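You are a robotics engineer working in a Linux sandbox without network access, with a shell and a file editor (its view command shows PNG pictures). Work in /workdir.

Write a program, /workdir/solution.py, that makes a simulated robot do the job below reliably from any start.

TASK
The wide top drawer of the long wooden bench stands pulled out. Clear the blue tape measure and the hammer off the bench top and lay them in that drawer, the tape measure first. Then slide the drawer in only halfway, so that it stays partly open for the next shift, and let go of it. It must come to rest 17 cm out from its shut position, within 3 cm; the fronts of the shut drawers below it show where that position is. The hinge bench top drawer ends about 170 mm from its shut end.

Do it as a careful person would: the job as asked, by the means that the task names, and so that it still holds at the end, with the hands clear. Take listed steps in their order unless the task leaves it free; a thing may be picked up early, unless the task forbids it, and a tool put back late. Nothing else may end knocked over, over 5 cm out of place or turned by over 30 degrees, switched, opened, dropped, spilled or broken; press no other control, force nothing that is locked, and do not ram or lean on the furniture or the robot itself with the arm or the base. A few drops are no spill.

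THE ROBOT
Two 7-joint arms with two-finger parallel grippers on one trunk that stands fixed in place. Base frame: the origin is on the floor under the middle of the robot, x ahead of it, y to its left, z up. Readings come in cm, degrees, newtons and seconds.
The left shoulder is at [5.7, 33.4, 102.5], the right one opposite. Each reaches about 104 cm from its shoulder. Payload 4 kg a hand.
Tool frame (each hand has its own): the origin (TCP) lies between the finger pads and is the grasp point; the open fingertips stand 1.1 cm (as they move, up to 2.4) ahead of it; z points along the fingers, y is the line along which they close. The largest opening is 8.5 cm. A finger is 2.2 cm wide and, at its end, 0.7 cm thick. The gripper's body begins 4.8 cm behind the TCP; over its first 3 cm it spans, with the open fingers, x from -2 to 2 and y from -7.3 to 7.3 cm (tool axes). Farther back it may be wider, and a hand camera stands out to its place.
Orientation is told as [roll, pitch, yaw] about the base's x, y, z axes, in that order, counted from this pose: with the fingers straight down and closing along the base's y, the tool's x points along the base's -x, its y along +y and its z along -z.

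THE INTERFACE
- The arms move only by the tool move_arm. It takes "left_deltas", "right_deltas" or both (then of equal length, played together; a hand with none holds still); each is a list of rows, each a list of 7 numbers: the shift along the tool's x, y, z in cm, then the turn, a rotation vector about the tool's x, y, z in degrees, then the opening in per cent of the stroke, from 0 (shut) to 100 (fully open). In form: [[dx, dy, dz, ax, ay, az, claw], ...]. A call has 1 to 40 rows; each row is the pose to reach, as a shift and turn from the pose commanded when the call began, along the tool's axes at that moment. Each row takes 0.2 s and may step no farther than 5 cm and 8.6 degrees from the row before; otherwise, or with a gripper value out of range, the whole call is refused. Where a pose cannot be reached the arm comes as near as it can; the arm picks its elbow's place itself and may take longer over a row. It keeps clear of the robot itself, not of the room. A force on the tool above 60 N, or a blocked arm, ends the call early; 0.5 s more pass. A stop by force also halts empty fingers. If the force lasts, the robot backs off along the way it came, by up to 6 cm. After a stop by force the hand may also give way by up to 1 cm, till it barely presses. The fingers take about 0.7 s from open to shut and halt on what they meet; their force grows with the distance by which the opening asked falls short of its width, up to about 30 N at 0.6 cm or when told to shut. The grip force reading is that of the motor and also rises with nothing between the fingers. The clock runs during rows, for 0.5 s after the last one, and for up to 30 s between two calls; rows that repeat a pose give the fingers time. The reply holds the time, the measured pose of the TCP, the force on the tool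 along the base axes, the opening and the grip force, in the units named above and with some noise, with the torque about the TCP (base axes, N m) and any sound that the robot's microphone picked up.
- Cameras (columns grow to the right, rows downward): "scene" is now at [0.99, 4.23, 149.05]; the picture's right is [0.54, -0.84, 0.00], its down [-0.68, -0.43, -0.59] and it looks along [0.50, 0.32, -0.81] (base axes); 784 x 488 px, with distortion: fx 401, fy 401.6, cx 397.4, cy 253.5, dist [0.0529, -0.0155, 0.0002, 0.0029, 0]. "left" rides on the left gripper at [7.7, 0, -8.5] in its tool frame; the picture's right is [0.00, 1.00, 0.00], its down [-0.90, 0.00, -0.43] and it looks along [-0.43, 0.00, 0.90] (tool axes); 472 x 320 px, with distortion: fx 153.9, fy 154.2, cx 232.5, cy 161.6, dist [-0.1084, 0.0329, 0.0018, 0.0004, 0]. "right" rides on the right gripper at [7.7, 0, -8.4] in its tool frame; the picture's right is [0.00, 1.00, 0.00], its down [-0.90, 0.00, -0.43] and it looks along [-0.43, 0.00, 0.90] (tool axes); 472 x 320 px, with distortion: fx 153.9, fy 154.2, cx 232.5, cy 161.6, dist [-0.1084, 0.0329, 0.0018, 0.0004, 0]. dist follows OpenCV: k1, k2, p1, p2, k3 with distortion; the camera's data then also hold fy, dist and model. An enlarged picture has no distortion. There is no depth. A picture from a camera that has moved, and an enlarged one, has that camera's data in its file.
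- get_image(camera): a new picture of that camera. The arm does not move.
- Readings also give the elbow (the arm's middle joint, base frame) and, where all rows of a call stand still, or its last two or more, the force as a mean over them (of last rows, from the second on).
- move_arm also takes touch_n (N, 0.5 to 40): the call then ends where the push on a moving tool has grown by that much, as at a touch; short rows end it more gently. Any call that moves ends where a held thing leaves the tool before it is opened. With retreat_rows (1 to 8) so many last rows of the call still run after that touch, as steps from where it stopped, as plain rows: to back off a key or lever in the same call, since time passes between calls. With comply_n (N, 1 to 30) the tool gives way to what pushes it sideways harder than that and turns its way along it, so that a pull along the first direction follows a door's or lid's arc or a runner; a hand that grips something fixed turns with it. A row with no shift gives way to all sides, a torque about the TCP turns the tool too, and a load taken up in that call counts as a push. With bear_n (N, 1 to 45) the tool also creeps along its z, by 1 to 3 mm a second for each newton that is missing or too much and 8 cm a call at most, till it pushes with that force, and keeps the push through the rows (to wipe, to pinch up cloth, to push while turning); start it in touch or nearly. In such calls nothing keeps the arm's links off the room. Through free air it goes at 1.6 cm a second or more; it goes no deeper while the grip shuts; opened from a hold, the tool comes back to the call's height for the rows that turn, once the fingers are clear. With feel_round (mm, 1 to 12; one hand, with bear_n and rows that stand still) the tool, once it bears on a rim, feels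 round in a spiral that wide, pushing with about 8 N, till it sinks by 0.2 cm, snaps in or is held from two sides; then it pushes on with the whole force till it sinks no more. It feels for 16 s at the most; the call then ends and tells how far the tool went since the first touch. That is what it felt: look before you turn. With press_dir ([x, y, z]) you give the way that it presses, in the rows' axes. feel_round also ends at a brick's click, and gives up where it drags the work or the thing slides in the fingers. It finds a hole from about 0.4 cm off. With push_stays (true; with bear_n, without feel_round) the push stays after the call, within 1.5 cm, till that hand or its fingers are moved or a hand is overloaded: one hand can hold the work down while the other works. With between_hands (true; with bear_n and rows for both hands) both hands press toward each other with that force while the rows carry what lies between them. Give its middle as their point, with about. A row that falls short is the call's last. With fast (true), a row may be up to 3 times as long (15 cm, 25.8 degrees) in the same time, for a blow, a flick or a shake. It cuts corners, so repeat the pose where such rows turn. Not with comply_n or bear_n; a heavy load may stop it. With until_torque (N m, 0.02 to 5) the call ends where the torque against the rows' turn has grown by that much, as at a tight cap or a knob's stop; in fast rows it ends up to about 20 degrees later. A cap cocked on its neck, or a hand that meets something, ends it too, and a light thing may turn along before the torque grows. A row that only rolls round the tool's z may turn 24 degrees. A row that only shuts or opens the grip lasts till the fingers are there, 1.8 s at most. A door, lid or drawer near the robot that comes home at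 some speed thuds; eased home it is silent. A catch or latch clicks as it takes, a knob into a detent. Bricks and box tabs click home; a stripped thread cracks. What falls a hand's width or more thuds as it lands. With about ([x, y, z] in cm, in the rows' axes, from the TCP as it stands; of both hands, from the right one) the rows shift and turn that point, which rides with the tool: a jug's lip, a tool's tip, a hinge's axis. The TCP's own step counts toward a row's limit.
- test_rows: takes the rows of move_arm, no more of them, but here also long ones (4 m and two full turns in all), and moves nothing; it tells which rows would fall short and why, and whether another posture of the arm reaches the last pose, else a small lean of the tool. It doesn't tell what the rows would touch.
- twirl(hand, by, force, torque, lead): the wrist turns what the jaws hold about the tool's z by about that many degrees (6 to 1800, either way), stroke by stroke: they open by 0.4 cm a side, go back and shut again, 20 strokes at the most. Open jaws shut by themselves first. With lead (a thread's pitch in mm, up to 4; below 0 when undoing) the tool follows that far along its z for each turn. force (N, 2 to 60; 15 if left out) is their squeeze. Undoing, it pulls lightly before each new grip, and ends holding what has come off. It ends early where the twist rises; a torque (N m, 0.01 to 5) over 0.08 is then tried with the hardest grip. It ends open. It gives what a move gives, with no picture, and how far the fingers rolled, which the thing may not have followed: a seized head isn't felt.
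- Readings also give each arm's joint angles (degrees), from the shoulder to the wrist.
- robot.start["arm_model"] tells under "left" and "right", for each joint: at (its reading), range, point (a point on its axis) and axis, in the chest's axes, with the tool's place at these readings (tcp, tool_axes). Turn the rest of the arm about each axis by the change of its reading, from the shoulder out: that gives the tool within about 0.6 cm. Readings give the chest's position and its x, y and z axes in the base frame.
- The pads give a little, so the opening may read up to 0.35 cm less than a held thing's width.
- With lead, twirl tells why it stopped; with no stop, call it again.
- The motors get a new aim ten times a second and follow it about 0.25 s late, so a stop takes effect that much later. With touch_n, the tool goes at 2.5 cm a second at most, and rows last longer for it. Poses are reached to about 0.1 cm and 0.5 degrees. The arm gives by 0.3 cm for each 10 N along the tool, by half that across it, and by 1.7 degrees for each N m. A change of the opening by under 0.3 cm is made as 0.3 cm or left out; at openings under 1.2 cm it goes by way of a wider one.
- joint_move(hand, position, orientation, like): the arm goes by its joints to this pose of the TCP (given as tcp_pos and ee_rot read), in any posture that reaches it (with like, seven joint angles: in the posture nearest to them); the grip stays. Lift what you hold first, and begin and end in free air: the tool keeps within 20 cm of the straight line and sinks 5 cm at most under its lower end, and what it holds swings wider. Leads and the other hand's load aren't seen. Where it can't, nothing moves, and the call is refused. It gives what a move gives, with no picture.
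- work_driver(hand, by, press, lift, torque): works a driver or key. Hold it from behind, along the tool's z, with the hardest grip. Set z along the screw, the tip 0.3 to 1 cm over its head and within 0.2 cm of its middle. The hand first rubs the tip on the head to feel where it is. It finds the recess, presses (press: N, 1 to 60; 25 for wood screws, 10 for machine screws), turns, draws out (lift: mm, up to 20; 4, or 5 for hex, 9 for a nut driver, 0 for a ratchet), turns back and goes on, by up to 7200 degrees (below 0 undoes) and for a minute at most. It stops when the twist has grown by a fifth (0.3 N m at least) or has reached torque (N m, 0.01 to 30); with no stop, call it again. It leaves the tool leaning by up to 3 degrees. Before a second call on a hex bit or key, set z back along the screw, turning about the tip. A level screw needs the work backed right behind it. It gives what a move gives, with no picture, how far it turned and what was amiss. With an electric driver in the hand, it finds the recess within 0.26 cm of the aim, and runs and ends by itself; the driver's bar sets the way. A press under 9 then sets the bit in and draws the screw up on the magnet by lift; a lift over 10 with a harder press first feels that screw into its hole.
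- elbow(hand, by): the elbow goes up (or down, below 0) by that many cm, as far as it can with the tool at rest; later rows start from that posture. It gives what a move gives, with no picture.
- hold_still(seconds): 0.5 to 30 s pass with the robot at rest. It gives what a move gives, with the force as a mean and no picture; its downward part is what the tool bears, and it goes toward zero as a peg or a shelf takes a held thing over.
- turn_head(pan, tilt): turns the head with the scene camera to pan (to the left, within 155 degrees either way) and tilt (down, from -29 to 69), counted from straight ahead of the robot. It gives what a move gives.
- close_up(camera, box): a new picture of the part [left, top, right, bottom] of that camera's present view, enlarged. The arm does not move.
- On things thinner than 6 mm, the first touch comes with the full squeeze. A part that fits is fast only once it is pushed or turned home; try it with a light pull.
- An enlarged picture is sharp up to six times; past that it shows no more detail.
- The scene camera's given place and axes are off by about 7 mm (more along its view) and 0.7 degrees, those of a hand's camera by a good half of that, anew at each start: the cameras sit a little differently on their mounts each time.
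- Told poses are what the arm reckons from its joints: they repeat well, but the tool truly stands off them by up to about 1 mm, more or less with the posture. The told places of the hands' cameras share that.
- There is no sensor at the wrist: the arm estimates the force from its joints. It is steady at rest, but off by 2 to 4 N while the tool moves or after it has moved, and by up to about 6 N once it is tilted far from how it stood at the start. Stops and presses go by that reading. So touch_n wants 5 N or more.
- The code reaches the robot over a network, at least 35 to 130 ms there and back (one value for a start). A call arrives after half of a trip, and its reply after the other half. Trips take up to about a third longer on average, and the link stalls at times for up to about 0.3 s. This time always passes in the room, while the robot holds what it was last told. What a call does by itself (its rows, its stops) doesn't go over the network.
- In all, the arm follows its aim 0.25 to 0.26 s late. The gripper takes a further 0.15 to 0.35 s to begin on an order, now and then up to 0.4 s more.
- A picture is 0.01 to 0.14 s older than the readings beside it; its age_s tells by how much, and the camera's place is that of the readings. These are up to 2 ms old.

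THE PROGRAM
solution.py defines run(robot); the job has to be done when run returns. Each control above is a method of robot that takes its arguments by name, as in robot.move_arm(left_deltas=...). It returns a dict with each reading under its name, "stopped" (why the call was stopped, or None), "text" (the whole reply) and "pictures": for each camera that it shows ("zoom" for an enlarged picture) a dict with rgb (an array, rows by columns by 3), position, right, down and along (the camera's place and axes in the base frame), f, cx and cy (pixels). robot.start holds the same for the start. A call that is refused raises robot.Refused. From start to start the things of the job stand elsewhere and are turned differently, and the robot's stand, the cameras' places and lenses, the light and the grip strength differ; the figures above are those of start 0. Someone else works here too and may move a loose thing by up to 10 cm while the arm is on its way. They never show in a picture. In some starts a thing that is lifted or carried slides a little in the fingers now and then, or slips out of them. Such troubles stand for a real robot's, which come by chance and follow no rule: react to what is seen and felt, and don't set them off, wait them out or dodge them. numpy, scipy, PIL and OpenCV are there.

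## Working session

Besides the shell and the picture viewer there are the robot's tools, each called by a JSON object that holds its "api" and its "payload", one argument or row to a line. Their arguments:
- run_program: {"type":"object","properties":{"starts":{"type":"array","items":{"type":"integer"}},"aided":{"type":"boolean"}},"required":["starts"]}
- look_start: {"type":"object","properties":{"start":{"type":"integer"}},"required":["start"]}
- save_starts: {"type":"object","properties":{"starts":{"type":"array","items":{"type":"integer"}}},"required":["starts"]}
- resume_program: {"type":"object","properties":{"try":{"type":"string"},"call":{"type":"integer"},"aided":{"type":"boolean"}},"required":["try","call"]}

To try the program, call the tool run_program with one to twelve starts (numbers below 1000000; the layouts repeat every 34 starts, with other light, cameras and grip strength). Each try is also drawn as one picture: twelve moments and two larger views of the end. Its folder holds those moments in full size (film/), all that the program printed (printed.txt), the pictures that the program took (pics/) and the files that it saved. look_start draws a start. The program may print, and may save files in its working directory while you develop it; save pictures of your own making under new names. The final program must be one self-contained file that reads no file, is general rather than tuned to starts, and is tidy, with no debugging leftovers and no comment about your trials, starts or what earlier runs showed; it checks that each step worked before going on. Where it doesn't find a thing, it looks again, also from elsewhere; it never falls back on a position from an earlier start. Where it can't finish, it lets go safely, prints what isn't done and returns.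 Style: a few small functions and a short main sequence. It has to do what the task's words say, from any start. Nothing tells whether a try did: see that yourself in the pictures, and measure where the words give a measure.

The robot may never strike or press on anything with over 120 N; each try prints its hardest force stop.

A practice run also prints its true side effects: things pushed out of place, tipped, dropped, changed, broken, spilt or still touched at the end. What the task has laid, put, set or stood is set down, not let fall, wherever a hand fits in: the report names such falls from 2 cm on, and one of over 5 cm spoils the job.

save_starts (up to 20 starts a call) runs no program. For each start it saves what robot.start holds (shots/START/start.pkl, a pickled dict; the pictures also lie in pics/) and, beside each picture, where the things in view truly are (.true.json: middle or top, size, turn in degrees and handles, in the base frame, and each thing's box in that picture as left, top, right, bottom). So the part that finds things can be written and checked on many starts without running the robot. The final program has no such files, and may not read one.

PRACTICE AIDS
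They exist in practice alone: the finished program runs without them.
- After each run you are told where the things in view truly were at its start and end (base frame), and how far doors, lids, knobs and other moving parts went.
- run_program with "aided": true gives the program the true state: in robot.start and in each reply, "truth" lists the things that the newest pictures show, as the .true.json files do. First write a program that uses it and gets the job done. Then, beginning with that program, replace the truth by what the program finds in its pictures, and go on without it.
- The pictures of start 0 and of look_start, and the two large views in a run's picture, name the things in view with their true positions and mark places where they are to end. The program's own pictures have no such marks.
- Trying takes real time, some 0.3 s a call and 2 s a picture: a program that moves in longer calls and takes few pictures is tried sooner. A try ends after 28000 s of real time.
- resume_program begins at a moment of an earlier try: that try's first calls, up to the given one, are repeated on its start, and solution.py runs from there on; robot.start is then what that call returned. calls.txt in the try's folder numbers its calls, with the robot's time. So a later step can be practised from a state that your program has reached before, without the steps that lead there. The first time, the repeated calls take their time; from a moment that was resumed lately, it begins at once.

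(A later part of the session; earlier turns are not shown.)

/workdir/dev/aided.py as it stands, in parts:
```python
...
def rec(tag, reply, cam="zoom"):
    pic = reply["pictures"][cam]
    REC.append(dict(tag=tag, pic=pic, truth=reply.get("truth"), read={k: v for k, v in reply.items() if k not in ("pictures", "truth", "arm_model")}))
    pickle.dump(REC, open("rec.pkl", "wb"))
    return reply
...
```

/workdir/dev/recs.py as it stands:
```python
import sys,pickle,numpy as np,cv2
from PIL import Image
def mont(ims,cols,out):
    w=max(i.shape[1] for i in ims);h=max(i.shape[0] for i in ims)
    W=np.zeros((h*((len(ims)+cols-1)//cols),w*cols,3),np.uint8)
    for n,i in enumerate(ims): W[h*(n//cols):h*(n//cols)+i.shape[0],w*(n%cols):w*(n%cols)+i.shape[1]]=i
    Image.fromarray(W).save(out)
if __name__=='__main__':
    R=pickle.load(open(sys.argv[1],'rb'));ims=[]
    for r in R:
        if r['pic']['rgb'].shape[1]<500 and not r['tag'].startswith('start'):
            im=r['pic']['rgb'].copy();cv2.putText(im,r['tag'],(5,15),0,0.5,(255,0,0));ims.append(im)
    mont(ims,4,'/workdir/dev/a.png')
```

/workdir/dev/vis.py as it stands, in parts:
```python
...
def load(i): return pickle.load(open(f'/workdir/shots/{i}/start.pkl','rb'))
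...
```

View /workdir/dev/a.png

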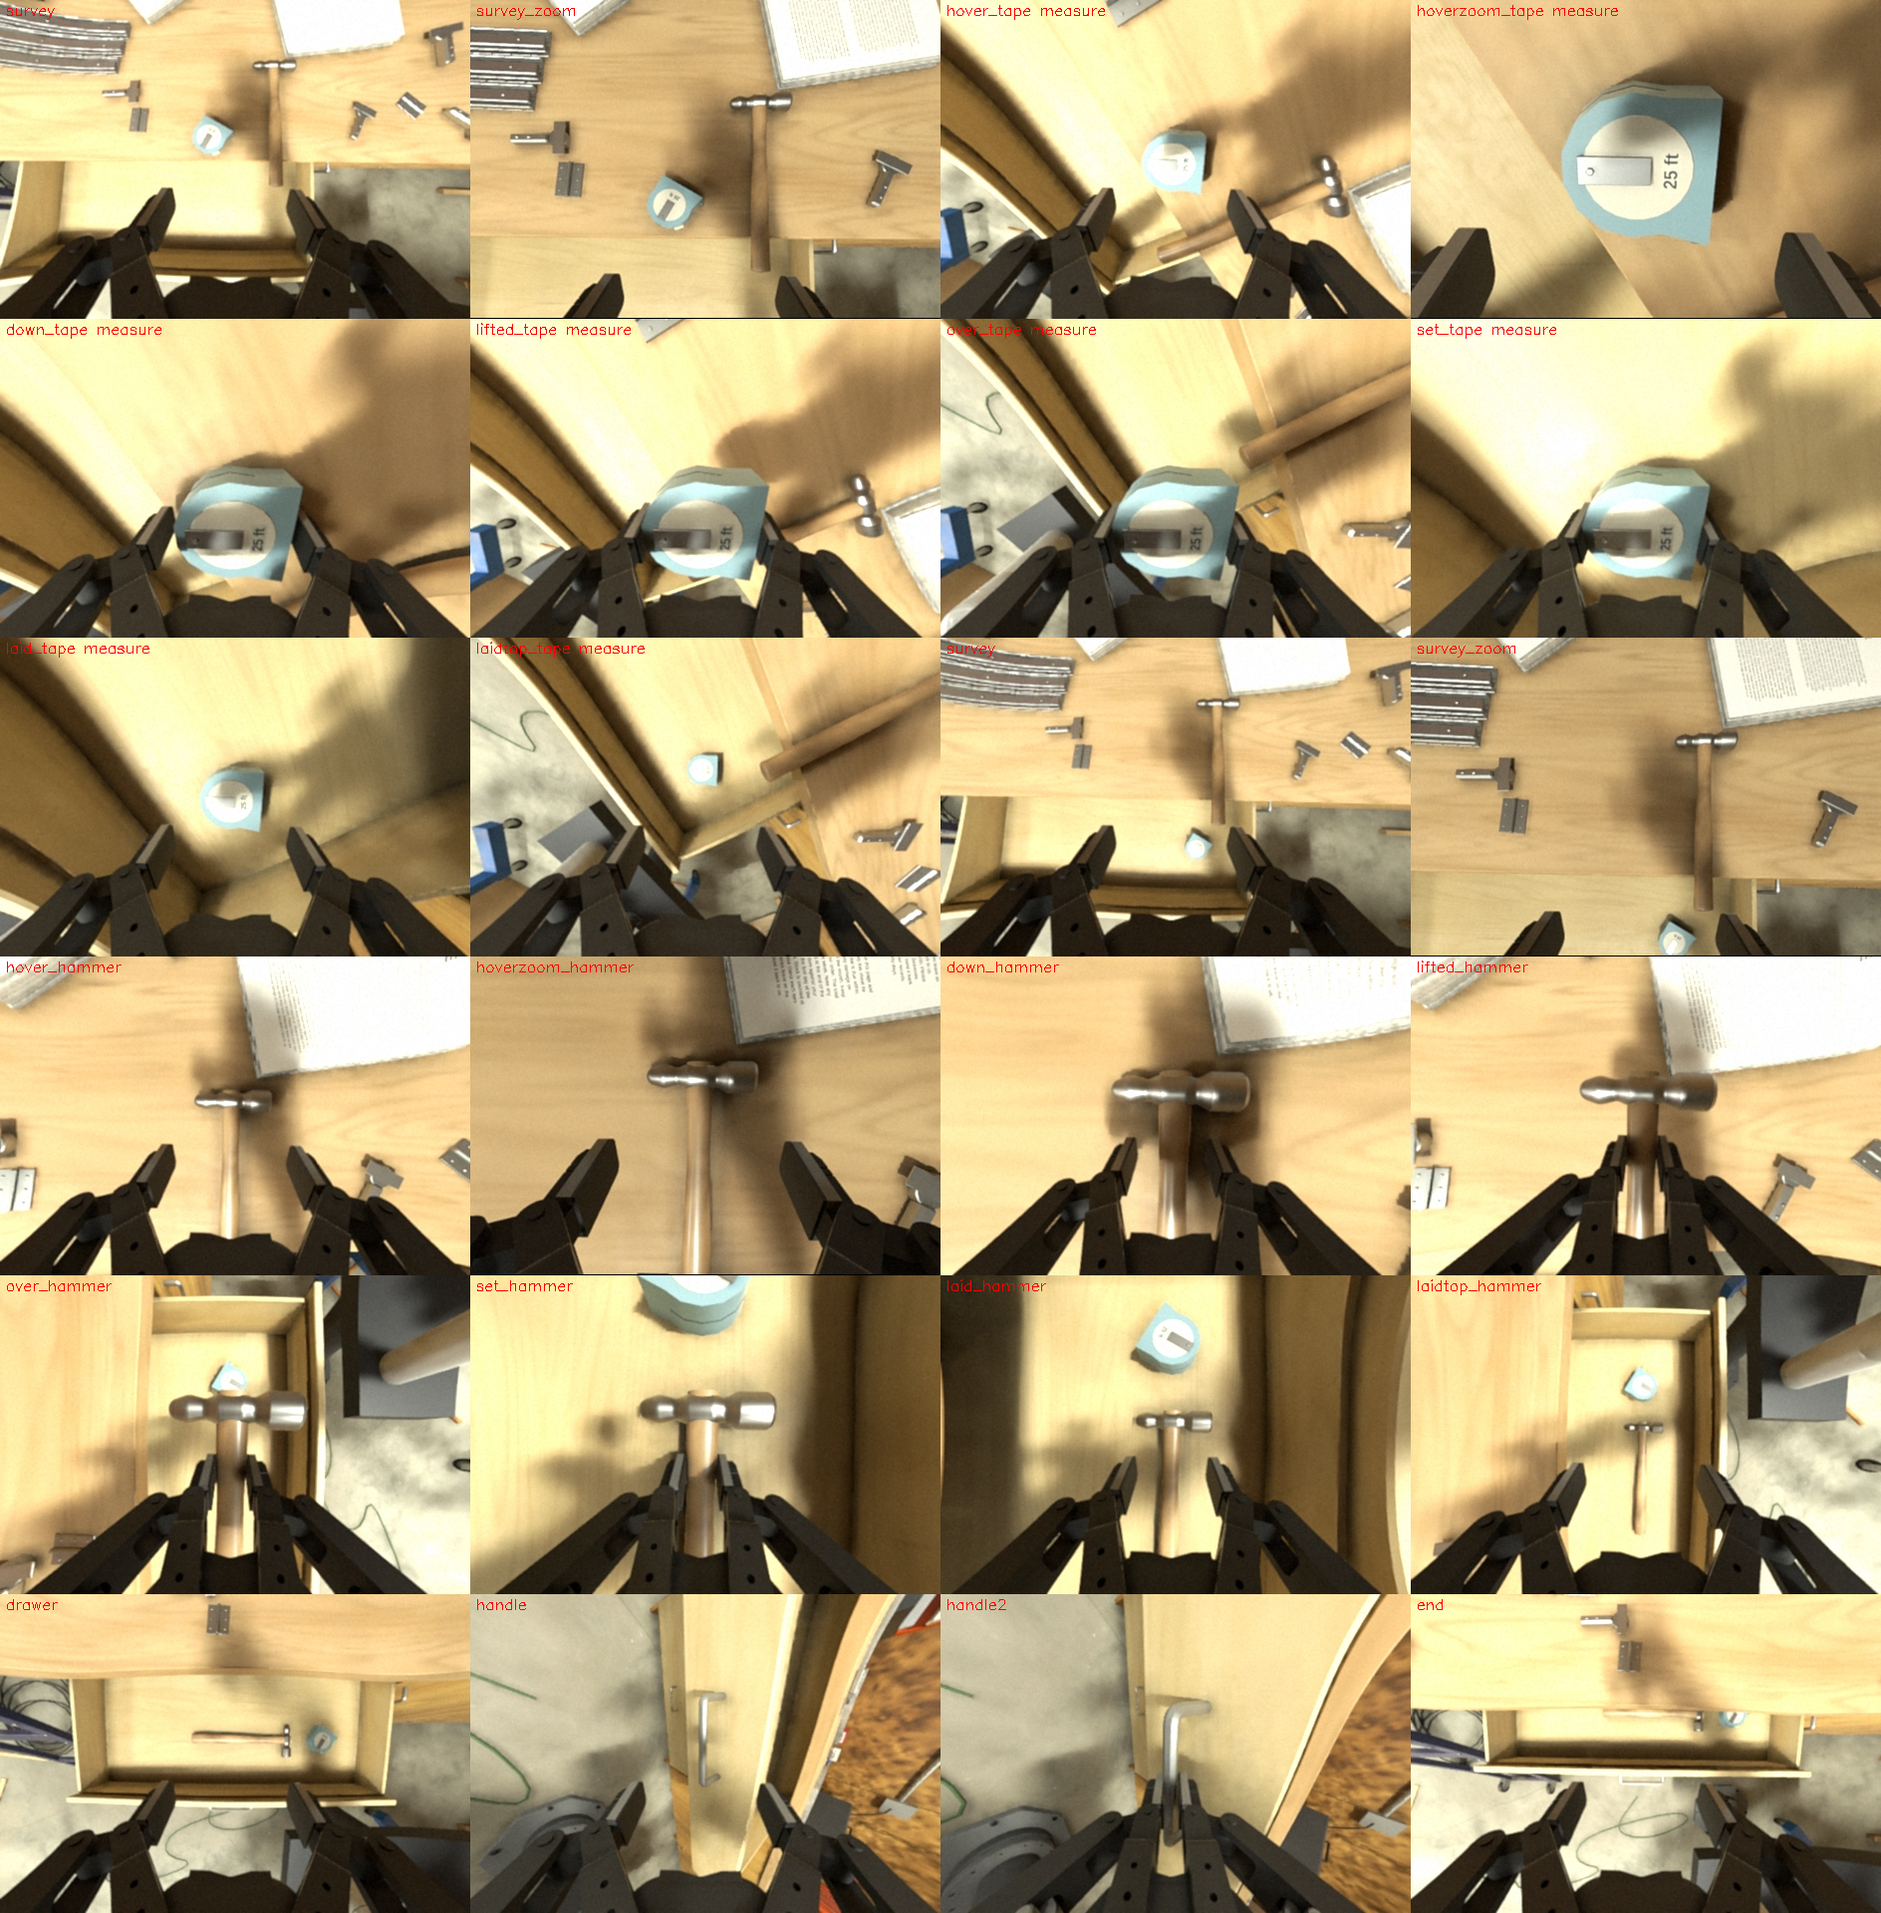

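```bash
cd /workdir; cat > dev/quiet.py <<'E'

_print = print
def print(*a):
    with open("log.txt", "a") as f: _print(*a, file=f)
E
cat dev/motion.py dev/quiet.py dev/aided.py > solution.py
```

```text
(no output)
```

{"api": "run_program", "payload": {
  "starts": [1,2,3,9,13,15,24,26,28,33],
  "aided": true
}}

```text
start 1: the program ran to its end; ended at 92 s after 61 calls; force stops 0; side effects: none; picture: runs/006_start1/film.png
truly, at the start (base frame, cm): tape measure middle [59.8, 51.6, 91.7], turned -120.0 degrees; hinge bench top drawer inside top [52.5, 67.0, 73.2], turned -90.0 degrees; hammer middle [74.5, 41.5, 91.6], turned 90.0 degrees; hinge bench top drawer middle [46.3, 67.0, 75.7], slid to 33.0 (shut 0.0, open 42.9); steel cup hinge middle [64.9, 15.0, 90.8], turned 153.0 degrees; steel butt hinge middle [65.0, 70.0, 90.4], turned 177.0 degrees; steel cup hinge middle [65.1, -10.9, 90.8], turned 46.0 degrees; steel butt hinge middle [70.0, 0.0, 90.4], turned 47.0 degrees
truly, at the end (base frame, cm): tape measure middle [56.1, 39.0, 74.9], turned -120.0 degrees; hammer middle [75.1, 48.7, 91.6], turned 80.0 degrees; hinge bench top drawer middle [62.1, 67.0, 75.7], slid to 17.23 (shut 0.0, open 42.9); steel butt hinge middle [65.0, 70.0, 90.4], turned 177.0 degrees; steel cup hinge middle [72.0, 75.1, 90.8], turned 91.0 degrees
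truly, parts that move: hinge bench top drawer slides from 0 (shut) to 429 (open) mm: 330 at the start, 172.3 to 330.8 on the way, 172.3 at the end; hinge bench third drawer slides from 0 (shut) to 429 (open) mm: 0 at the start, 0 to 0 on the way, 0 at the end

start 2: the program ran to its end; ended at 97 s after 61 calls; force stops 0; side effects: none; picture: runs/006_start2/film.png
truly, at the start (base frame, cm): tape measure middle [64.8, 46.6, 91.7], turned -120.0 degrees; hinge bench top drawer inside top [57.5, 62.0, 73.2], turned -90.0 degrees; hammer middle [79.7, 37.7, 91.6], turned -88.0 degrees; hinge bench top drawer middle [51.3, 62.0, 75.7], slid to 33.0 (shut 0.0, open 42.9); steel butt hinge middle [70.0, 65.0, 90.4], turned 177.0 degrees; steel cup hinge middle [69.9, 10.0, 90.8], turned 153.0 degrees; steel cup hinge middle [70.1, -15.9, 90.8], turned 46.0 degrees; steel butt hinge middle [75.0, -5.0, 90.4], turned 47.0 degrees
truly, at the end (base frame, cm): tape measure middle [61.2, 34.0, 74.9], turned -120.0 degrees; hammer middle [60.2, 60.6, 74.8], turned 90.0 degrees; hinge bench top drawer middle [67.2, 62.0, 75.7], slid to 17.14 (shut 0.0, open 42.9); steel butt hinge middle [70.0, 65.0, 90.4], turned 177.0 degrees; steel cup hinge middle [77.0, 70.1, 90.8], turned 91.0 degrees
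truly, parts that move: hinge bench top drawer slides from 0 (shut) to 429 (open) mm: 330 at the start, 171.4 to 330.1 on the way, 171.4 at the end; hinge bench third drawer slides from 0 (shut) to 429 (open) mm: 0 at the start, 0 to 0 on the way, 0 at the end

start 3: the program ran to its end; ended at 92 s after 61 calls; force stops 0; side effects: none; picture: runs/006_start3/film.png
truly, at the start (base frame, cm): tape measure middle [54.8, 56.6, 91.7], turned -120.0 degrees; hinge bench top drawer inside top [47.5, 72.0, 73.2], turned -90.0 degrees; hammer middle [67.6, 54.9, 91.6], turned -88.0 degrees; hinge bench top drawer middle [41.3, 72.0, 75.7], slid to 33.0 (shut 0.0, open 42.9); steel cup hinge middle [60.1, -5.9, 90.8], turned 46.0 degrees; steel cup hinge middle [59.9, 20.0, 90.8], turned 153.0 degrees; steel butt hinge middle [65.0, 5.0, 90.4], turned 47.0 degrees; steel cup hinge middle [79.8, -2.0, 90.8], turned -174.0 degrees
truly, at the end (base frame, cm): tape measure middle [51.3, 48.0, 74.9], turned -120.0 degrees; hammer middle [51.3, 72.7, 74.8], turned -90.0 degrees; hinge bench top drawer middle [57.1, 72.0, 75.7], slid to 17.19 (shut 0.0, open 42.9); steel butt hinge middle [60.0, 75.0, 90.4], turned 177.0 degrees; steel cup hinge middle [67.0, 80.1, 90.8], turned 91.0 degrees
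truly, parts that move: hinge bench top drawer slides from 0 (shut) to 429 (open) mm: 330 at the start, 171.9 to 330.1 on the way, 171.9 at the end; hinge bench third drawer slides from 0 (shut) to 429 (open) mm: 0 at the start, 0 to 0 on the way, 0 at the end

start 9: the program crashed; ended at 53 s after 37 calls; force stops 0; side effects: hammer is still touched; picture: runs/006_start9/film.png
truly, at the start (base frame, cm): tape measure middle [71.7, -12.9, 91.7], turned -165.0 degrees; hinge bench top drawer inside top [77.4, 3.2, 73.2], turned -135.0 degrees; hammer middle [58.6, -32.5, 91.5], turned -44.0 degrees; hinge bench top drawer middle [73.0, 7.6, 75.7], slid to 33.0 (shut 0.0, open 42.9); steel cup hinge middle [49.4, -42.3, 90.8], turned 108.0 degrees; steel butt hinge middle [42.4, -56.6, 90.4], turned 2.0 degrees
truly, at the end (base frame, cm): tape measure middle [49.1, -8.0, 74.9], turned -165.0 degrees; hinge bench top drawer inside top [77.4, 3.2, 73.2], turned -135.0 degrees; hammer middle [58.8, -32.4, 100.6], turned -45.0 degrees; hinge bench top drawer middle [73.0, 7.6, 75.7], slid to 33.0 (shut 0.0, open 42.9); steel cup hinge middle [49.4, -42.3, 90.8], turned 108.0 degrees; stack of paper middle [74.2, -60.1, 91.2], turned 145.0 degrees; steel butt hinge middle [42.4, -56.6, 90.4], turned 2.0 degrees; steel cup hinge middle [97.6, -50.8, 90.8], turned 85.0 degrees; steel cup hinge middle [48.0, -72.0, 90.8], turned 141.0 degrees; steel cup hinge middle [31.3, -60.8, 90.8], turned 1.0 degrees; steel butt hinge middle [88.4, -3.5, 90.4], turned 132.0 degrees
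truly, parts that move: hinge bench top drawer slides from 0 (shut) to 429 (open) mm: 330 at the start, 330 to 330 on the way, 330 at the end; hinge bench third drawer slides from 0 (shut) to 429 (open) mm: 0 at the start, 0 to 0 on the way, 0 at the end
Traceback (most recent call last):
  File "solution.py", line 192, in run
    _, p2, top, R2, vt = best
    ^^^^^^^^^^^^^^^^^^
TypeError: cannot unpack non-iterable NoneType object

start 13: the program ran to its end; ended at 96 s after 61 calls; force stops 0; side effects: none; picture: runs/006_start13/film.png
truly, at the start (base frame, cm): tape measure middle [54.8, 56.6, 91.7], turned -120.0 degrees; hinge bench top drawer inside top [47.5, 72.0, 73.2], turned -90.0 degrees; hammer middle [59.8, 37.4, 91.5], turned 8.0 degrees; hinge bench top drawer middle [41.3, 72.0, 75.7], slid to 33.0 (shut 0.0, open 42.9); steel cup hinge middle [60.1, -5.9, 90.8], turned 46.0 degrees; steel butt hinge middle [65.0, 5.0, 90.4], turned 47.0 degrees; steel cup hinge middle [59.9, 20.1, 90.8], turned 153.0 degrees
truly, at the end (base frame, cm): tape measure middle [51.2, 48.0, 74.9], turned -120.0 degrees; hammer middle [51.0, 73.5, 74.8], turned -90.0 degrees; hinge bench top drawer middle [57.2, 72.0, 75.7], slid to 17.14 (shut 0.0, open 42.9); steel butt hinge middle [60.0, 75.0, 90.4], turned 177.0 degrees; steel cup hinge middle [67.0, 80.2, 90.8], turned 91.0 degrees
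truly, parts that move: hinge bench top drawer slides from 0 (shut) to 429 (open) mm: 330 at the start, 171.4 to 330.1 on the way, 171.4 at the end; hinge bench third drawer slides from 0 (shut) to 429 (open) mm: 0 at the start, 0 to 0 on the way, 0 at the end

start 15: the program crashed; ended at 53 s after 37 calls; force stops 0; side effects: hammer is still touched; picture: runs/006_start15/film.png
truly, at the start (base frame, cm): tape measure middle [69.8, 51.6, 91.7], turned -120.0 degrees; hinge bench top drawer inside top [62.5, 67.0, 73.2], turned -90.0 degrees; hammer middle [81.4, 38.2, 91.6], turned -90.0 degrees; hinge bench top drawer middle [56.3, 67.0, 75.7], slid to 33.0 (shut 0.0, open 42.9); steel cup hinge middle [74.9, 15.0, 90.8], turned 153.0 degrees; steel cup hinge middle [75.1, -10.9, 90.8], turned 46.0 degrees; steel butt hinge middle [80.0, 0.0, 90.4], turned 47.0 degrees
truly, at the end (base frame, cm): tape measure middle [50.3, 39.1, 74.9], turned -120.0 degrees; hinge bench top drawer inside top [62.5, 67.0, 73.2], turned -90.0 degrees; hammer middle [81.6, 38.1, 100.4], turned -90.0 degrees; hinge bench top drawer middle [56.3, 67.0, 75.7], slid to 32.99 (shut 0.0, open 42.9); steel cup hinge middle [74.9, 15.0, 90.8], turned 153.0 degrees; stack of paper middle [105.0, 20.0, 91.2], turned -170.0 degrees; steel butt hinge middle [80.0, 0.0, 90.4], turned 47.0 degrees; steel cup hinge middle [114.9, 43.1, 90.8], turned 130.0 degrees; steel cup hinge middle [94.8, -7.1, 90.8], turned -174.0 degrees; steel cup hinge middle [75.1, -10.9, 90.8], turned 46.0 degrees; steel butt hinge middle [75.0, 70.0, 90.4], turned 177.0 degrees
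truly, parts that move: hinge bench top drawer slides from 0 (shut) to 429 (open) mm: 330 at the start, 329.9 to 330 on the way, 329.9 at the end; hinge bench third drawer slides from 0 (shut) to 429 (open) mm: 0 at the start, 0 to 0 on the way, 0 at the end
Traceback (most recent call last):
  File "solution.py", line 192, in run
    _, p2, top, R2, vt = best
    ^^^^^^^^^^^^^^^^^^
TypeError: cannot unpack non-iterable NoneType object

start 24: the program ran to its end; ended at 108 s after 61 calls; force stops 0; side effects: none; picture: runs/006_start24/film.png
truly, at the start (base frame, cm): tape measure middle [64.8, 46.6, 91.7], turned -120.0 degrees; hinge bench top drawer inside top [57.5, 62.0, 73.2], turned -90.0 degrees; hammer middle [78.0, 33.2, 91.6], turned -84.0 degrees; hinge bench top drawer middle [51.3, 62.0, 75.7], slid to 33.0 (shut 0.0, open 42.9); steel cup hinge middle [69.9, 10.0, 90.8], turned 153.0 degrees; steel butt hinge middle [75.0, -5.0, 90.4], turned 47.0 degrees; steel cup hinge middle [70.1, -15.9, 90.8], turned 46.0 degrees; steel butt hinge middle [70.0, 65.0, 90.4], turned 177.0 degrees
truly, at the end (base frame, cm): tape measure middle [61.8, 33.5, 74.9], turned -122.0 degrees; hammer middle [60.5, 60.8, 74.8], turned 89.0 degrees; hinge bench top drawer middle [67.3, 62.0, 75.7], slid to 17.06 (shut 0.0, open 42.9); steel butt hinge middle [70.0, 65.0, 90.4], turned 177.0 degrees; steel cup hinge middle [77.0, 70.1, 90.8], turned 91.0 degrees
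truly, parts that move: hinge bench top drawer slides from 0 (shut) to 429 (open) mm: 330 at the start, 170.6 to 330.3 on the way, 170.6 at the end; hinge bench third drawer slides from 0 (shut) to 429 (open) mm: 0 at the start, 0 to 0 on the way, 0 at the end

start 26: the program ran to its end; ended at 94 s after 61 calls; force stops 0; side effects: none; picture: runs/006_start26/film.png
truly, at the start (base frame, cm): tape measure middle [69.8, 51.6, 91.7], turned -120.0 degrees; hinge bench top drawer inside top [62.5, 67.0, 73.2], turned -90.0 degrees; hammer middle [75.5, 27.9, 91.5], turned 24.0 degrees; hinge bench top drawer middle [56.3, 67.0, 75.7], slid to 33.0 (shut 0.0, open 42.9)
truly, at the end (base frame, cm): tape measure middle [66.2, 39.1, 74.9], turned -120.0 degrees; hammer middle [75.2, 28.5, 91.5], turned 23.0 degrees; hinge bench top drawer middle [72.2, 67.0, 75.7], slid to 17.16 (shut 0.0, open 42.9); steel butt hinge middle [75.0, 70.0, 90.4], turned 177.0 degrees; steel cup hinge middle [82.0, 75.1, 90.8], turned 91.0 degrees
truly, parts that move: hinge bench top drawer slides from 0 (shut) to 429 (open) mm: 330 at the start, 171.6 to 330 on the way, 171.6 at the end; hinge bench third drawer slides from 0 (shut) to 429 (open) mm: 0 at the start, 0 to 0 on the way, 0 at the end

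start 28: the program ran to its end; ended at 91 s after 61 calls; force stops 0; side effects: none; picture: runs/006_start28/film.png
truly, at the start (base frame, cm): tape measure middle [59.8, 51.6, 91.7], turned -120.0 degrees; hinge bench top drawer inside top [52.5, 67.0, 73.2], turned -90.0 degrees; hammer middle [77.0, 38.0, 91.6], turned -165.0 degrees; hinge bench top drawer middle [46.3, 67.0, 75.7], slid to 33.0 (shut 0.0, open 42.9); steel cup hinge middle [65.1, -10.9, 90.8], turned 46.0 degrees; steel cup hinge middle [64.9, 15.1, 90.8], turned 153.0 degrees; steel butt hinge middle [70.0, 0.0, 90.4], turned 47.0 degrees
truly, at the end (base frame, cm): tape measure middle [56.1, 39.0, 74.9], turned -120.0 degrees; hammer middle [56.1, 64.5, 74.8], turned -90.0 degrees; hinge bench top drawer middle [62.1, 67.0, 75.7], slid to 17.16 (shut 0.0, open 42.9); steel butt hinge middle [65.0, 70.0, 90.4], turned 177.0 degrees; steel cup hinge middle [72.0, 75.2, 90.8], turned 91.0 degrees
truly, parts that move: hinge bench top drawer slides from 0 (shut) to 429 (open) mm: 330 at the start, 171.6 to 330.1 on the way, 171.6 at the end; hinge bench third drawer slides from 0 (shut) to 429 (open) mm: 0 at the start, 0 to 0 on the way, 0 at the end

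start 33: the program ran to its end; ended at 95 s after 61 calls; force stops 0; side effects: none; picture: runs/006_start33/film.png
truly, at the start (base frame, cm): tape measure middle [64.8, 46.6, 91.7], turned -120.0 degrees; hinge bench top drawer inside top [57.5, 62.0, 73.2], turned -90.0 degrees; hammer middle [82.0, 33.0, 91.6], turned -165.0 degrees; hinge bench top drawer middle [51.3, 62.0, 75.7], slid to 33.0 (shut 0.0, open 42.9); steel cup hinge middle [69.9, 10.0, 90.8], turned 153.0 degrees; steel cup hinge middle [70.1, -15.9, 90.8], turned 46.0 degrees; steel butt hinge middle [75.0, -5.0, 90.4], turned 47.0 degrees
truly, at the end (base frame, cm): tape measure middle [61.3, 34.0, 74.9], turned -120.0 degrees; hammer middle [61.2, 59.7, 74.8], turned -90.0 degrees; hinge bench top drawer middle [67.2, 62.0, 75.7], slid to 17.12 (shut 0.0, open 42.9); steel butt hinge middle [70.0, 65.0, 90.4], turned 177.0 degrees; steel cup hinge middle [77.0, 70.1, 90.8], turned 91.0 degrees
truly, parts that move: hinge bench top drawer slides from 0 (shut) to 429 (open) mm: 330 at the start, 171.2 to 330.1 on the way, 171.2 at the end; hinge bench third drawer slides from 0 (shut) to 429 (open) mm: 0 at the start, 0 to 0 on the way, 0 at the end
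```

```bash
cd /workdir; for s in 1 26; do echo == $s; grep -v "^{'name': 'tape" runs/006_start$s/log.txt | sed -n 14,28p | sed 's/T \[[^]]*\]//; s/.size.: \[[^]]*\]//' | cut -c1-330; done; echo == 24; sed -n 4,18p runs/006_start24/log.txt | sed 's/T \[[^]]*\]//; s/.size.: \[[^]]*\]//'| cut -c1-260; grep -h "hammer" runs/006*/log.txt | grep -o "centre.: \[[^]]*\].*tilt.: [0-9-]*" | sed 's/.size.: \[[^]]*\]//' | awk -F'[][,]' '$4>95' | head -20; python3 dev/recs.py runs/006_start26/rec.pkl
```

```text
== 1
  39.1 left [ 40.4  39.1 104. ] err 0.1 a [60.  0. -0.] F [-1.4, 3.7, 0.7]  w 8.52 g 0.0 q [ -3.   6.   8. 101.  -1.  72. -49.]  
  41.7 left [ 49.9  47.  114.9] err 0.1 a [-0. 30. -0.] F [-2.3, 2.7, -0.4]  w 8.52 g 0.0 q [-12.   0.  14.  95. -15.  59.  32.]  
  45.4 left [ 74.2  50.8 102.2] err 0.0 a [ 90.   5. -10.] F [-1.4, 2.6, -0.6]  w 8.52 g 0.1 q [ -8.  53.  24.  29. -18.  88. -71.]  
  46.9 left [74.1 50.8 96.7] err 0.1 a [ 90.   5. -10.] F [-0.1, 3.8, 0.8]  w 5.52 g 0.0 q [ -6.  52.  24.  42. -17.  77. -69.]  
  48.9 left [74.4 50.8 93.9] err 0.7 a [ 90.   5. -10.] F [-0.5, 3.7, 9.8]  w 5.64 g 2.4 q [ -6.  53.  23.  46. -18.  72. -69.]  
  51.1 left [74.6 50.7 94.8] err 0.9 a [ 90.   5. -11.] F [0.9, 2.2, 17.6]  w 0.0 g 24.2 q [ -6.  52.  23.  45. -18.  73. -68.]  
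  52.6 left [ 74.   51.  100.5] err 1.7 a [90.  5. -9.] F [0.6, 4.1, 1.1]  w 0.0 g 24.1 q [ -8.  54.  24.  30. -17.  88. -71.]  
{'name': 'hammer', 'centre': [75.1, 48.7, 91.6], , 'yaw': 80.0, 'tilt': 0, 'foot_top_z': [90.0, 93.1], 'handles': [[73.8, 41.9, 91.3]]}
  56.1 left [ 40.2  74.9 102.4] err 0.3 a [ 90.   5. -10.] F [0.9, 1.6, -0.6]  w 0.0 g 23.9 q [-38.  26.  24.  79. -18.  68. -26.]  
{'name': 'hammer', 'centre': [75.1, 48.7, 91.6], , 'yaw': 80.0, 'tilt': 0, 'foot_top_z': [90.0, 93.1], 'handles': [[73.8, 41.9, 91.3]]}
  58.7 left [40.3 75.  79.4] err 0.0 a [ 90.   5. -10.] F [-0.8, 3.1, 1.0]  w 0.0 g 24.1 q [-44.  43.  16.  98. -29.  34. -13.]  
  61.2 left [40.3 75.  75.8] err 0.9 a [ 90.   5. -10.] F [0.2, 2.6, 4.0]  w 0.0 g 24.8 q [-46.  46.  13.  98. -31.  30. -10.] stopped in row 10 (left hand): the force on the tool changed by as much as was asked; the commanded pose now lies on the row's line, as far along as the tool got ["stopped in row 10 (left hand): the forc
{'name': 'hammer', 'centre': [75.1, 48.7, 91.6], , 'yaw': 80.0, 'tilt': 0, 'foot_top_z': [90.0, 93.1], 'handles': [[73.8, 41.9, 91.3]]}
  63.2 left [40.3 75.  75.8] err 0.1 a [ 90.   5. -10.] F [1.0, 2.9, 4.8]  w 5.52 g 0.0 q [-46.  46.  13.  98. -31.  29. -10.]  
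  64.4 left [40.4 75.  85.3] err 0.1 a [ 90.   5. -10.] F [-1.3, 4.3, 0.7]  w 5.52 g 0.1 q [-42.  37.  19.  95. -25.  42. -17.]  
== 26
  39.5 left [ 50.4  39.  104.1] err 0.1 a [60.  5. -0.] F [-1.0, 0.9, -0.6]  w 8.52 g 0.1 q [  1.  18.   8.  87.   1.  73. -53.]  
  42.1 left [ 59.9  47.1 115. ] err 0.1 a [-0. 30.  0.] F [-1.6, -0.9, 1.2]  w 8.52 g 0.0 q [-20.  13.  -0.  80. -11.  59.  24.]  
  45.1 left [ 83.2  31.4 102.1] err 0.1 a [24. 30. -0.] F [-2.4, -0.9, 0.2]  w 8.52 g 0.1 q [ 11.  50.  12.  42.   5.  62. -31.]  
  47.4 left [83.3 31.2 96.4] err 0.2 a [24. 30. -0.] F [-1.8, -2.7, 2.5]  w 5.53 g 0.0 q [ 12.  51.  13.  50.   6.  54. -33.]  
  49.3 left [83.2 31.4 93.1] err 0.1 a [24. 30.  0.] F [-1.2, 0.2, 2.1]  w 5.53 g 0.0 q [ 12.  52.  13.  53.   6.  49. -33.]  
  51.3 left [83.2 31.4 93. ] err 0.0 a [24. 30.  0.] F [-1.3, -0.4, 1.9]  w 2.4 g 34.5 q [ 12.  52.  13.  53.   6.  49. -33.]  
  52.4 left [83.3 31.4 99.8] err 2.2 a [24. 30.  0.] F [-3.2, -1.5, 3.0]  w 0.0 g 25.4 q [ 12.  50.  13.  46.   5.  58. -31.] stopped in row 4 (left hand): the held thing left the tool; the commanded pose is now the measured one ['stopped in row 4 (left hand): the held thing left the tool; the commanded pose is now the measured 
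{'name': 'hammer', 'centre': [75.2, 28.5, 91.5], , 'yaw': 23.0, 'tilt': 0, 'foot_top_z': [90.0, 93.1], 'handles': [[68.8, 25.8, 91.2]]}
  56.9 left [ 50.3  55.  101.9] err 0.1 a [-90.  30.   0.] F [-2.6, -1.6, -0.6]  w 0.0 g 25.6 q [-58.  46. -41.  60.   1.  95. 114.]  
{'name': 'hammer', 'centre': [75.2, 28.5, 91.5], , 'yaw': 23.0, 'tilt': 0, 'foot_top_z': [90.0, 93.1], 'handles': [[68.8, 25.8, 91.2]]}
  59.5 left [50.1 55.  79.2] err 0.2 a [-90.  30.  -0.] F [-2.4, 0.3, 2.4]  w 0.0 g 25.0 q [-58.  61. -36.  76.   7.  68. 120.]  
  62.0 left [50.3 55.1 75.8] err 1.1 a [-90.  30.  -0.] F [-2.1, -1.2, 4.1]  w 0.0 g 25.6 q [-58.  64. -35.  76.   8.  64. 120.] stopped in row 10 (left hand): the force on the tool changed by as much as was asked; the commanded pose now lies on the row's line, as far along as the tool got ["stopped in row 10 (left hand): the fo
{'name': 'hammer', 'centre': [75.2, 28.5, 91.5], , 'yaw': 23.0, 'tilt': 0, 'foot_top_z': [90.0, 93.1], 'handles': [[68.8, 25.8, 91.2]]}
  64.2 left [50.3 55.1 75.8] err 0.0 a [-90.  30.  -0.] F [-3.1, -1.4, 2.9]  w 5.53 g 0.1 q [-58.  64. -35.  76.   8.  65. 121.]  
  65.6 left [50.3 55.  85.3] err 0.1 a [-90.  30.   0.] F [-3.6, -1.6, 1.4]  w 5.53 g 0.1 q [-59.  56. -38.  74.   5.  74. 118.]  
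== 24
  21.1 left [ 64.8  46.6 101. ] err 0.1 a [60. -0.  0.] F [-0.3, 1.0, 0.0]  w 8.52 g 0.1 q [-11.  44.   5.  48.  -3.  88. -46.]  
  22.9 left [64.8 46.7 95.5] err 0.1 a [60.  0.  0.] F [-0.5, -0.9, 1.9]  w 8.52 g 0.1 q [-11.  45.   5.  56.  -3.  79. -45.]  
  24.9 left [64.8 46.6 92. ] err 0.0 a [60. -0. -0.] F [-0.4, 0.3, 3.8]  w 8.52 g 0.0 q [-11.  46.   4.  61.  -4.  74. -45.]  
  26.9 left [64.8 46.6 92. ] err 0.0 a [60. -0. -0.] F [-0.3, 0.4, 2.3]  w 7.12 g 35.1 q [-11.  46.   4.  61.  -4.  73. -45.]  
  28.5 left [ 64.8  46.5 100.9] err 0.1 a [60.  0.  0.] F [0.0, 0.6, -2.5]  w 7.12 g 34.9 q [-11.  43.   5.  49.  -4.  88. -45.]  
{'name': 'tape measure', 'centre': [64.9, 46.5, 100.6], , 'yaw': -120.0, 'tilt': 90, 'foot_top_z': [98.9, 102.3]}
  30.9 left [ 45.2  34.2 101.1] err 0.2 a [60. -0.  0.] F [-0.1, 0.6, -3.8]  w 7.12 g 34.6 q [ -1.  14.   1.  98.  -0.  69. -58.]  
{'name': 'tape measure', 'centre': [45.2, 34.1, 100.8], , 'yaw': -120.0, 'tilt': 90, 'foot_top_z': [99.1, 102.5]}
  32.1 left [45.3 34.1 94.1] err 15.9 a [60. -0.  0.] F [0.0, -1.2, 1.9]  w 5.56 g 1.8 q [ -1.  18.   1. 105.  -0.  57. -57.] stopped in row 4 (left hand): the held thing left the tool; the commanded pose is now the measured one ['heard: thud', 'stopped in row
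  39.2 left [45.3 34.  79. ] err 5.3 a [60. -0.  0.] F [-2.2, -0.2, 2.7]  w 0.0 g 27.1 q [ -1.  34.   2. 116.  -2.  30. -56.] stopped in row 32 (left hand): the force on the tool changed by as much as was asked; the commanded pose now lies on the row's line, a
{'name': 'tape measure', 'centre': [45.6, 33.7, 74.9], , 'yaw': -120.0, 'tilt': 90, 'foot_top_z': [73.2, 76.6]}
  41.8 left [45.3 34.  79. ] err 0.1 a [60. -0.  0.] F [0.1, 1.5, 1.2]  w 8.48 g 0.0 q [ -0.  34.   2. 116.  -2.  30. -56.]  
  42.9 left [45.3 34.1 84.2] err 0.1 a [60.  0. -0.] F [0.0, 0.9, -0.1]  w 8.48 g 0.1 q [ -0.  28.   2. 114.  -2.  38. -56.]  
{'name': 'tape measure', 'centre': [45.9, 33.5, 74.9], , 'yaw': -122.0, 'tilt': 90, 'foot_top_z': [73.2, 76.6]}
  44.6 left [ 45.3  33.9 104. ] err 0.1 a [60.  0.  0.] F [-0.2, 1.0, 1.9]  w 8.48 g 0.0 q [  1.  12.   3.  94.  -1.  74. -58.]  
centre': [59.8, 37.2, 100.5], , 'yaw': 8.0, 'tilt': 0
centre': [35.0, 73.4, 100.5], , 'yaw': -89.0, 'tilt': 0
centre': [81.6, 38.1, 100.4], , 'yaw': -90.0, 'tilt': 8
centre': [79.9, 37.6, 100.3], , 'yaw': -89.0, 'tilt': 12
centre': [44.4, 60.5, 100.5], , 'yaw': 89.0, 'tilt': 12
centre': [78.0, 33.1, 100.4], , 'yaw': -84.0, 'tilt': 0
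centre': [44.5, 60.7, 99.5], , 'yaw': 88.0, 'tilt': 7
centre': [76.9, 38.1, 100.4], , 'yaw': -165.0, 'tilt': 1
centre': [40.4, 64.5, 100.3], , 'yaw': -91.0, 'tilt': 2
centre': [67.6, 54.9, 100.5], , 'yaw': -88.0, 'tilt': 0
centre': [35.3, 73.5, 100.3], , 'yaw': -90.0, 'tilt': 3
centre': [82.1, 33.1, 100.5], , 'yaw': -165.0, 'tilt': 0
centre': [45.3, 59.8, 100.5], , 'yaw': -90.0, 'tilt': 0
centre': [58.8, -32.4, 100.6], , 'yaw': -45.0, 'tilt': 0
```

View /workdir/dev/a.png

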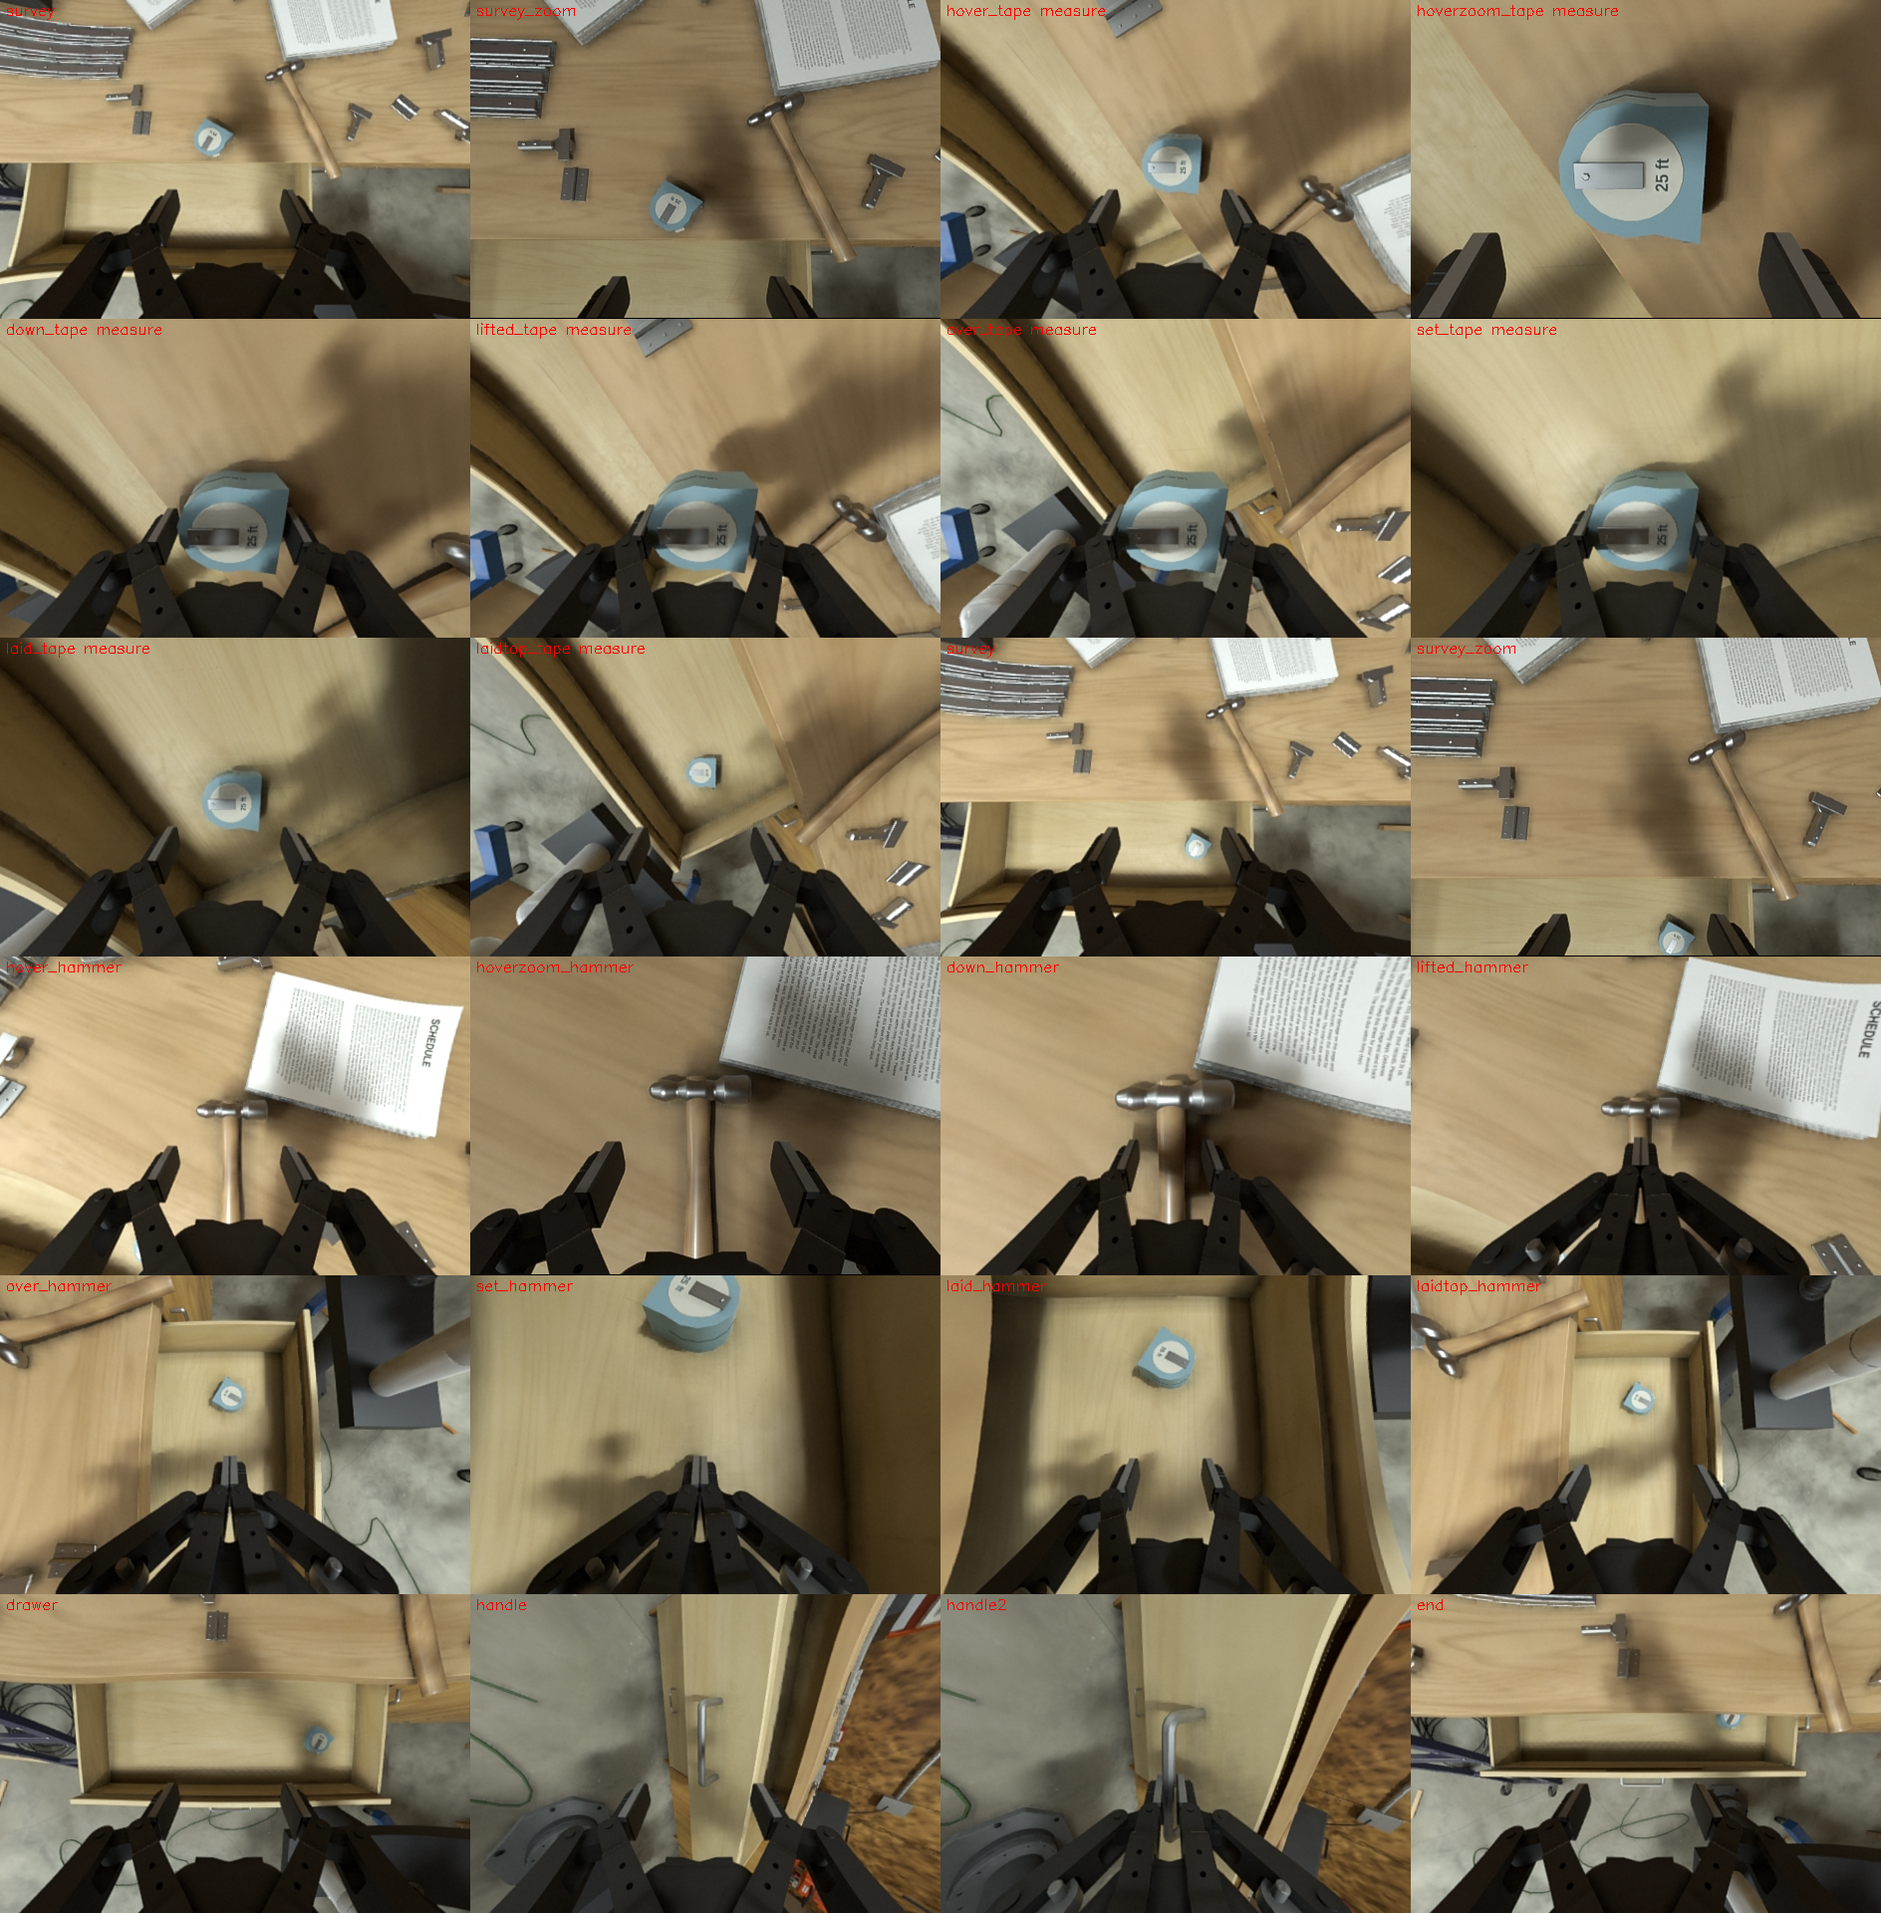

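```bash
cd /workdir; python3 - <<'E'
import pickle,glob,sys
sys.path.insert(0,'dev')
from recs import mont
import cv2
R=pickle.load(open('runs/006_start1/rec.pkl','rb'))
ims=[]
for r in R:
    t=[t for t in r['truth'] or [] if t['name']=='hammer']
    print(r['tag'],r['read'].get('t'),r['read'].get('left_tcp_pos'),t and (t[0]['centre'],t[0]['yaw']))
    if 'hammer' in r['tag'] and len(ims)<4: ims.append(r['pic']['rgb'])
R=pickle.load(open('runs/006_start33/rec.pkl','rb'))
for r in R:
    if r['tag']=='parked': ims.append(cv2.resize(r['pic']['rgb'],(472,294)))
for s in (9,3,24):
  R=pickle.load(open(f'runs/006_start{s}/rec.pkl','rb'))
  for r in R:
    if r['tag']=='parked': ims.append(cv2.resize(r['pic']['rgb'],(472,294)))
mont(ims,4,'dev/a.png')
E
```

```text
start_scene 0.0 [41.48, 47.85, 114.45] ([74.5, 41.5, 91.6], 90.0)
start_left 0.0 [41.48, 47.85, 114.45] ([74.5, 41.5, 91.6], 90.0)
start_right 0.0 [41.48, 47.85, 114.45] ([74.5, 41.5, 91.6], 90.0)
parked None None ([74.5, 41.5, 91.6], 90.0)
survey None None ([74.5, 41.5, 91.6], 90.0)
survey_zoom None None ([74.5, 41.5, 91.6], 90.0)
hover_tape measure None None ([74.5, 41.5, 91.6], 90.0)
hoverzoom_tape measure None None ([74.5, 41.5, 91.6], 90.0)
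down_tape measure None None ([74.5, 41.5, 91.6], 90.0)
lifted_tape measure None None ([74.5, 41.5, 91.6], 90.0)
over_tape measure None None ([74.5, 41.5, 91.6], 90.0)
set_tape measure None None ([74.5, 41.5, 91.6], 90.0)
laid_tape measure None None ([74.5, 41.5, 91.6], 90.0)
laidtop_tape measure None None ([74.5, 41.5, 91.6], 90.0)
survey None None ([74.5, 41.5, 91.6], 90.0)
survey_zoom None None ([74.5, 41.5, 91.6], 90.0)
hover_hammer None None ([74.5, 41.5, 91.6], 90.0)
hoverzoom_hammer None None ([74.5, 41.5, 91.6], 90.0)
down_hammer None None ([77.5, 48.7, 91.6], 88.0)
lifted_hammer None None ([75.1, 48.7, 91.6], 80.0)
over_hammer None None ([75.1, 48.7, 91.6], 80.0)
set_hammer None None ([75.1, 48.7, 91.6], 80.0)
laid_hammer None None ([75.1, 48.7, 91.6], 80.0)
laidtop_hammer None None ([75.1, 48.7, 91.6], 80.0)
drawer None None ([75.1, 48.7, 91.6], 80.0)
handle None None ([75.1, 48.7, 91.6], 80.0)
handle2 None None ([75.1, 48.7, 91.6], 80.0)
end None None ([75.1, 48.7, 91.6], 80.0)
```

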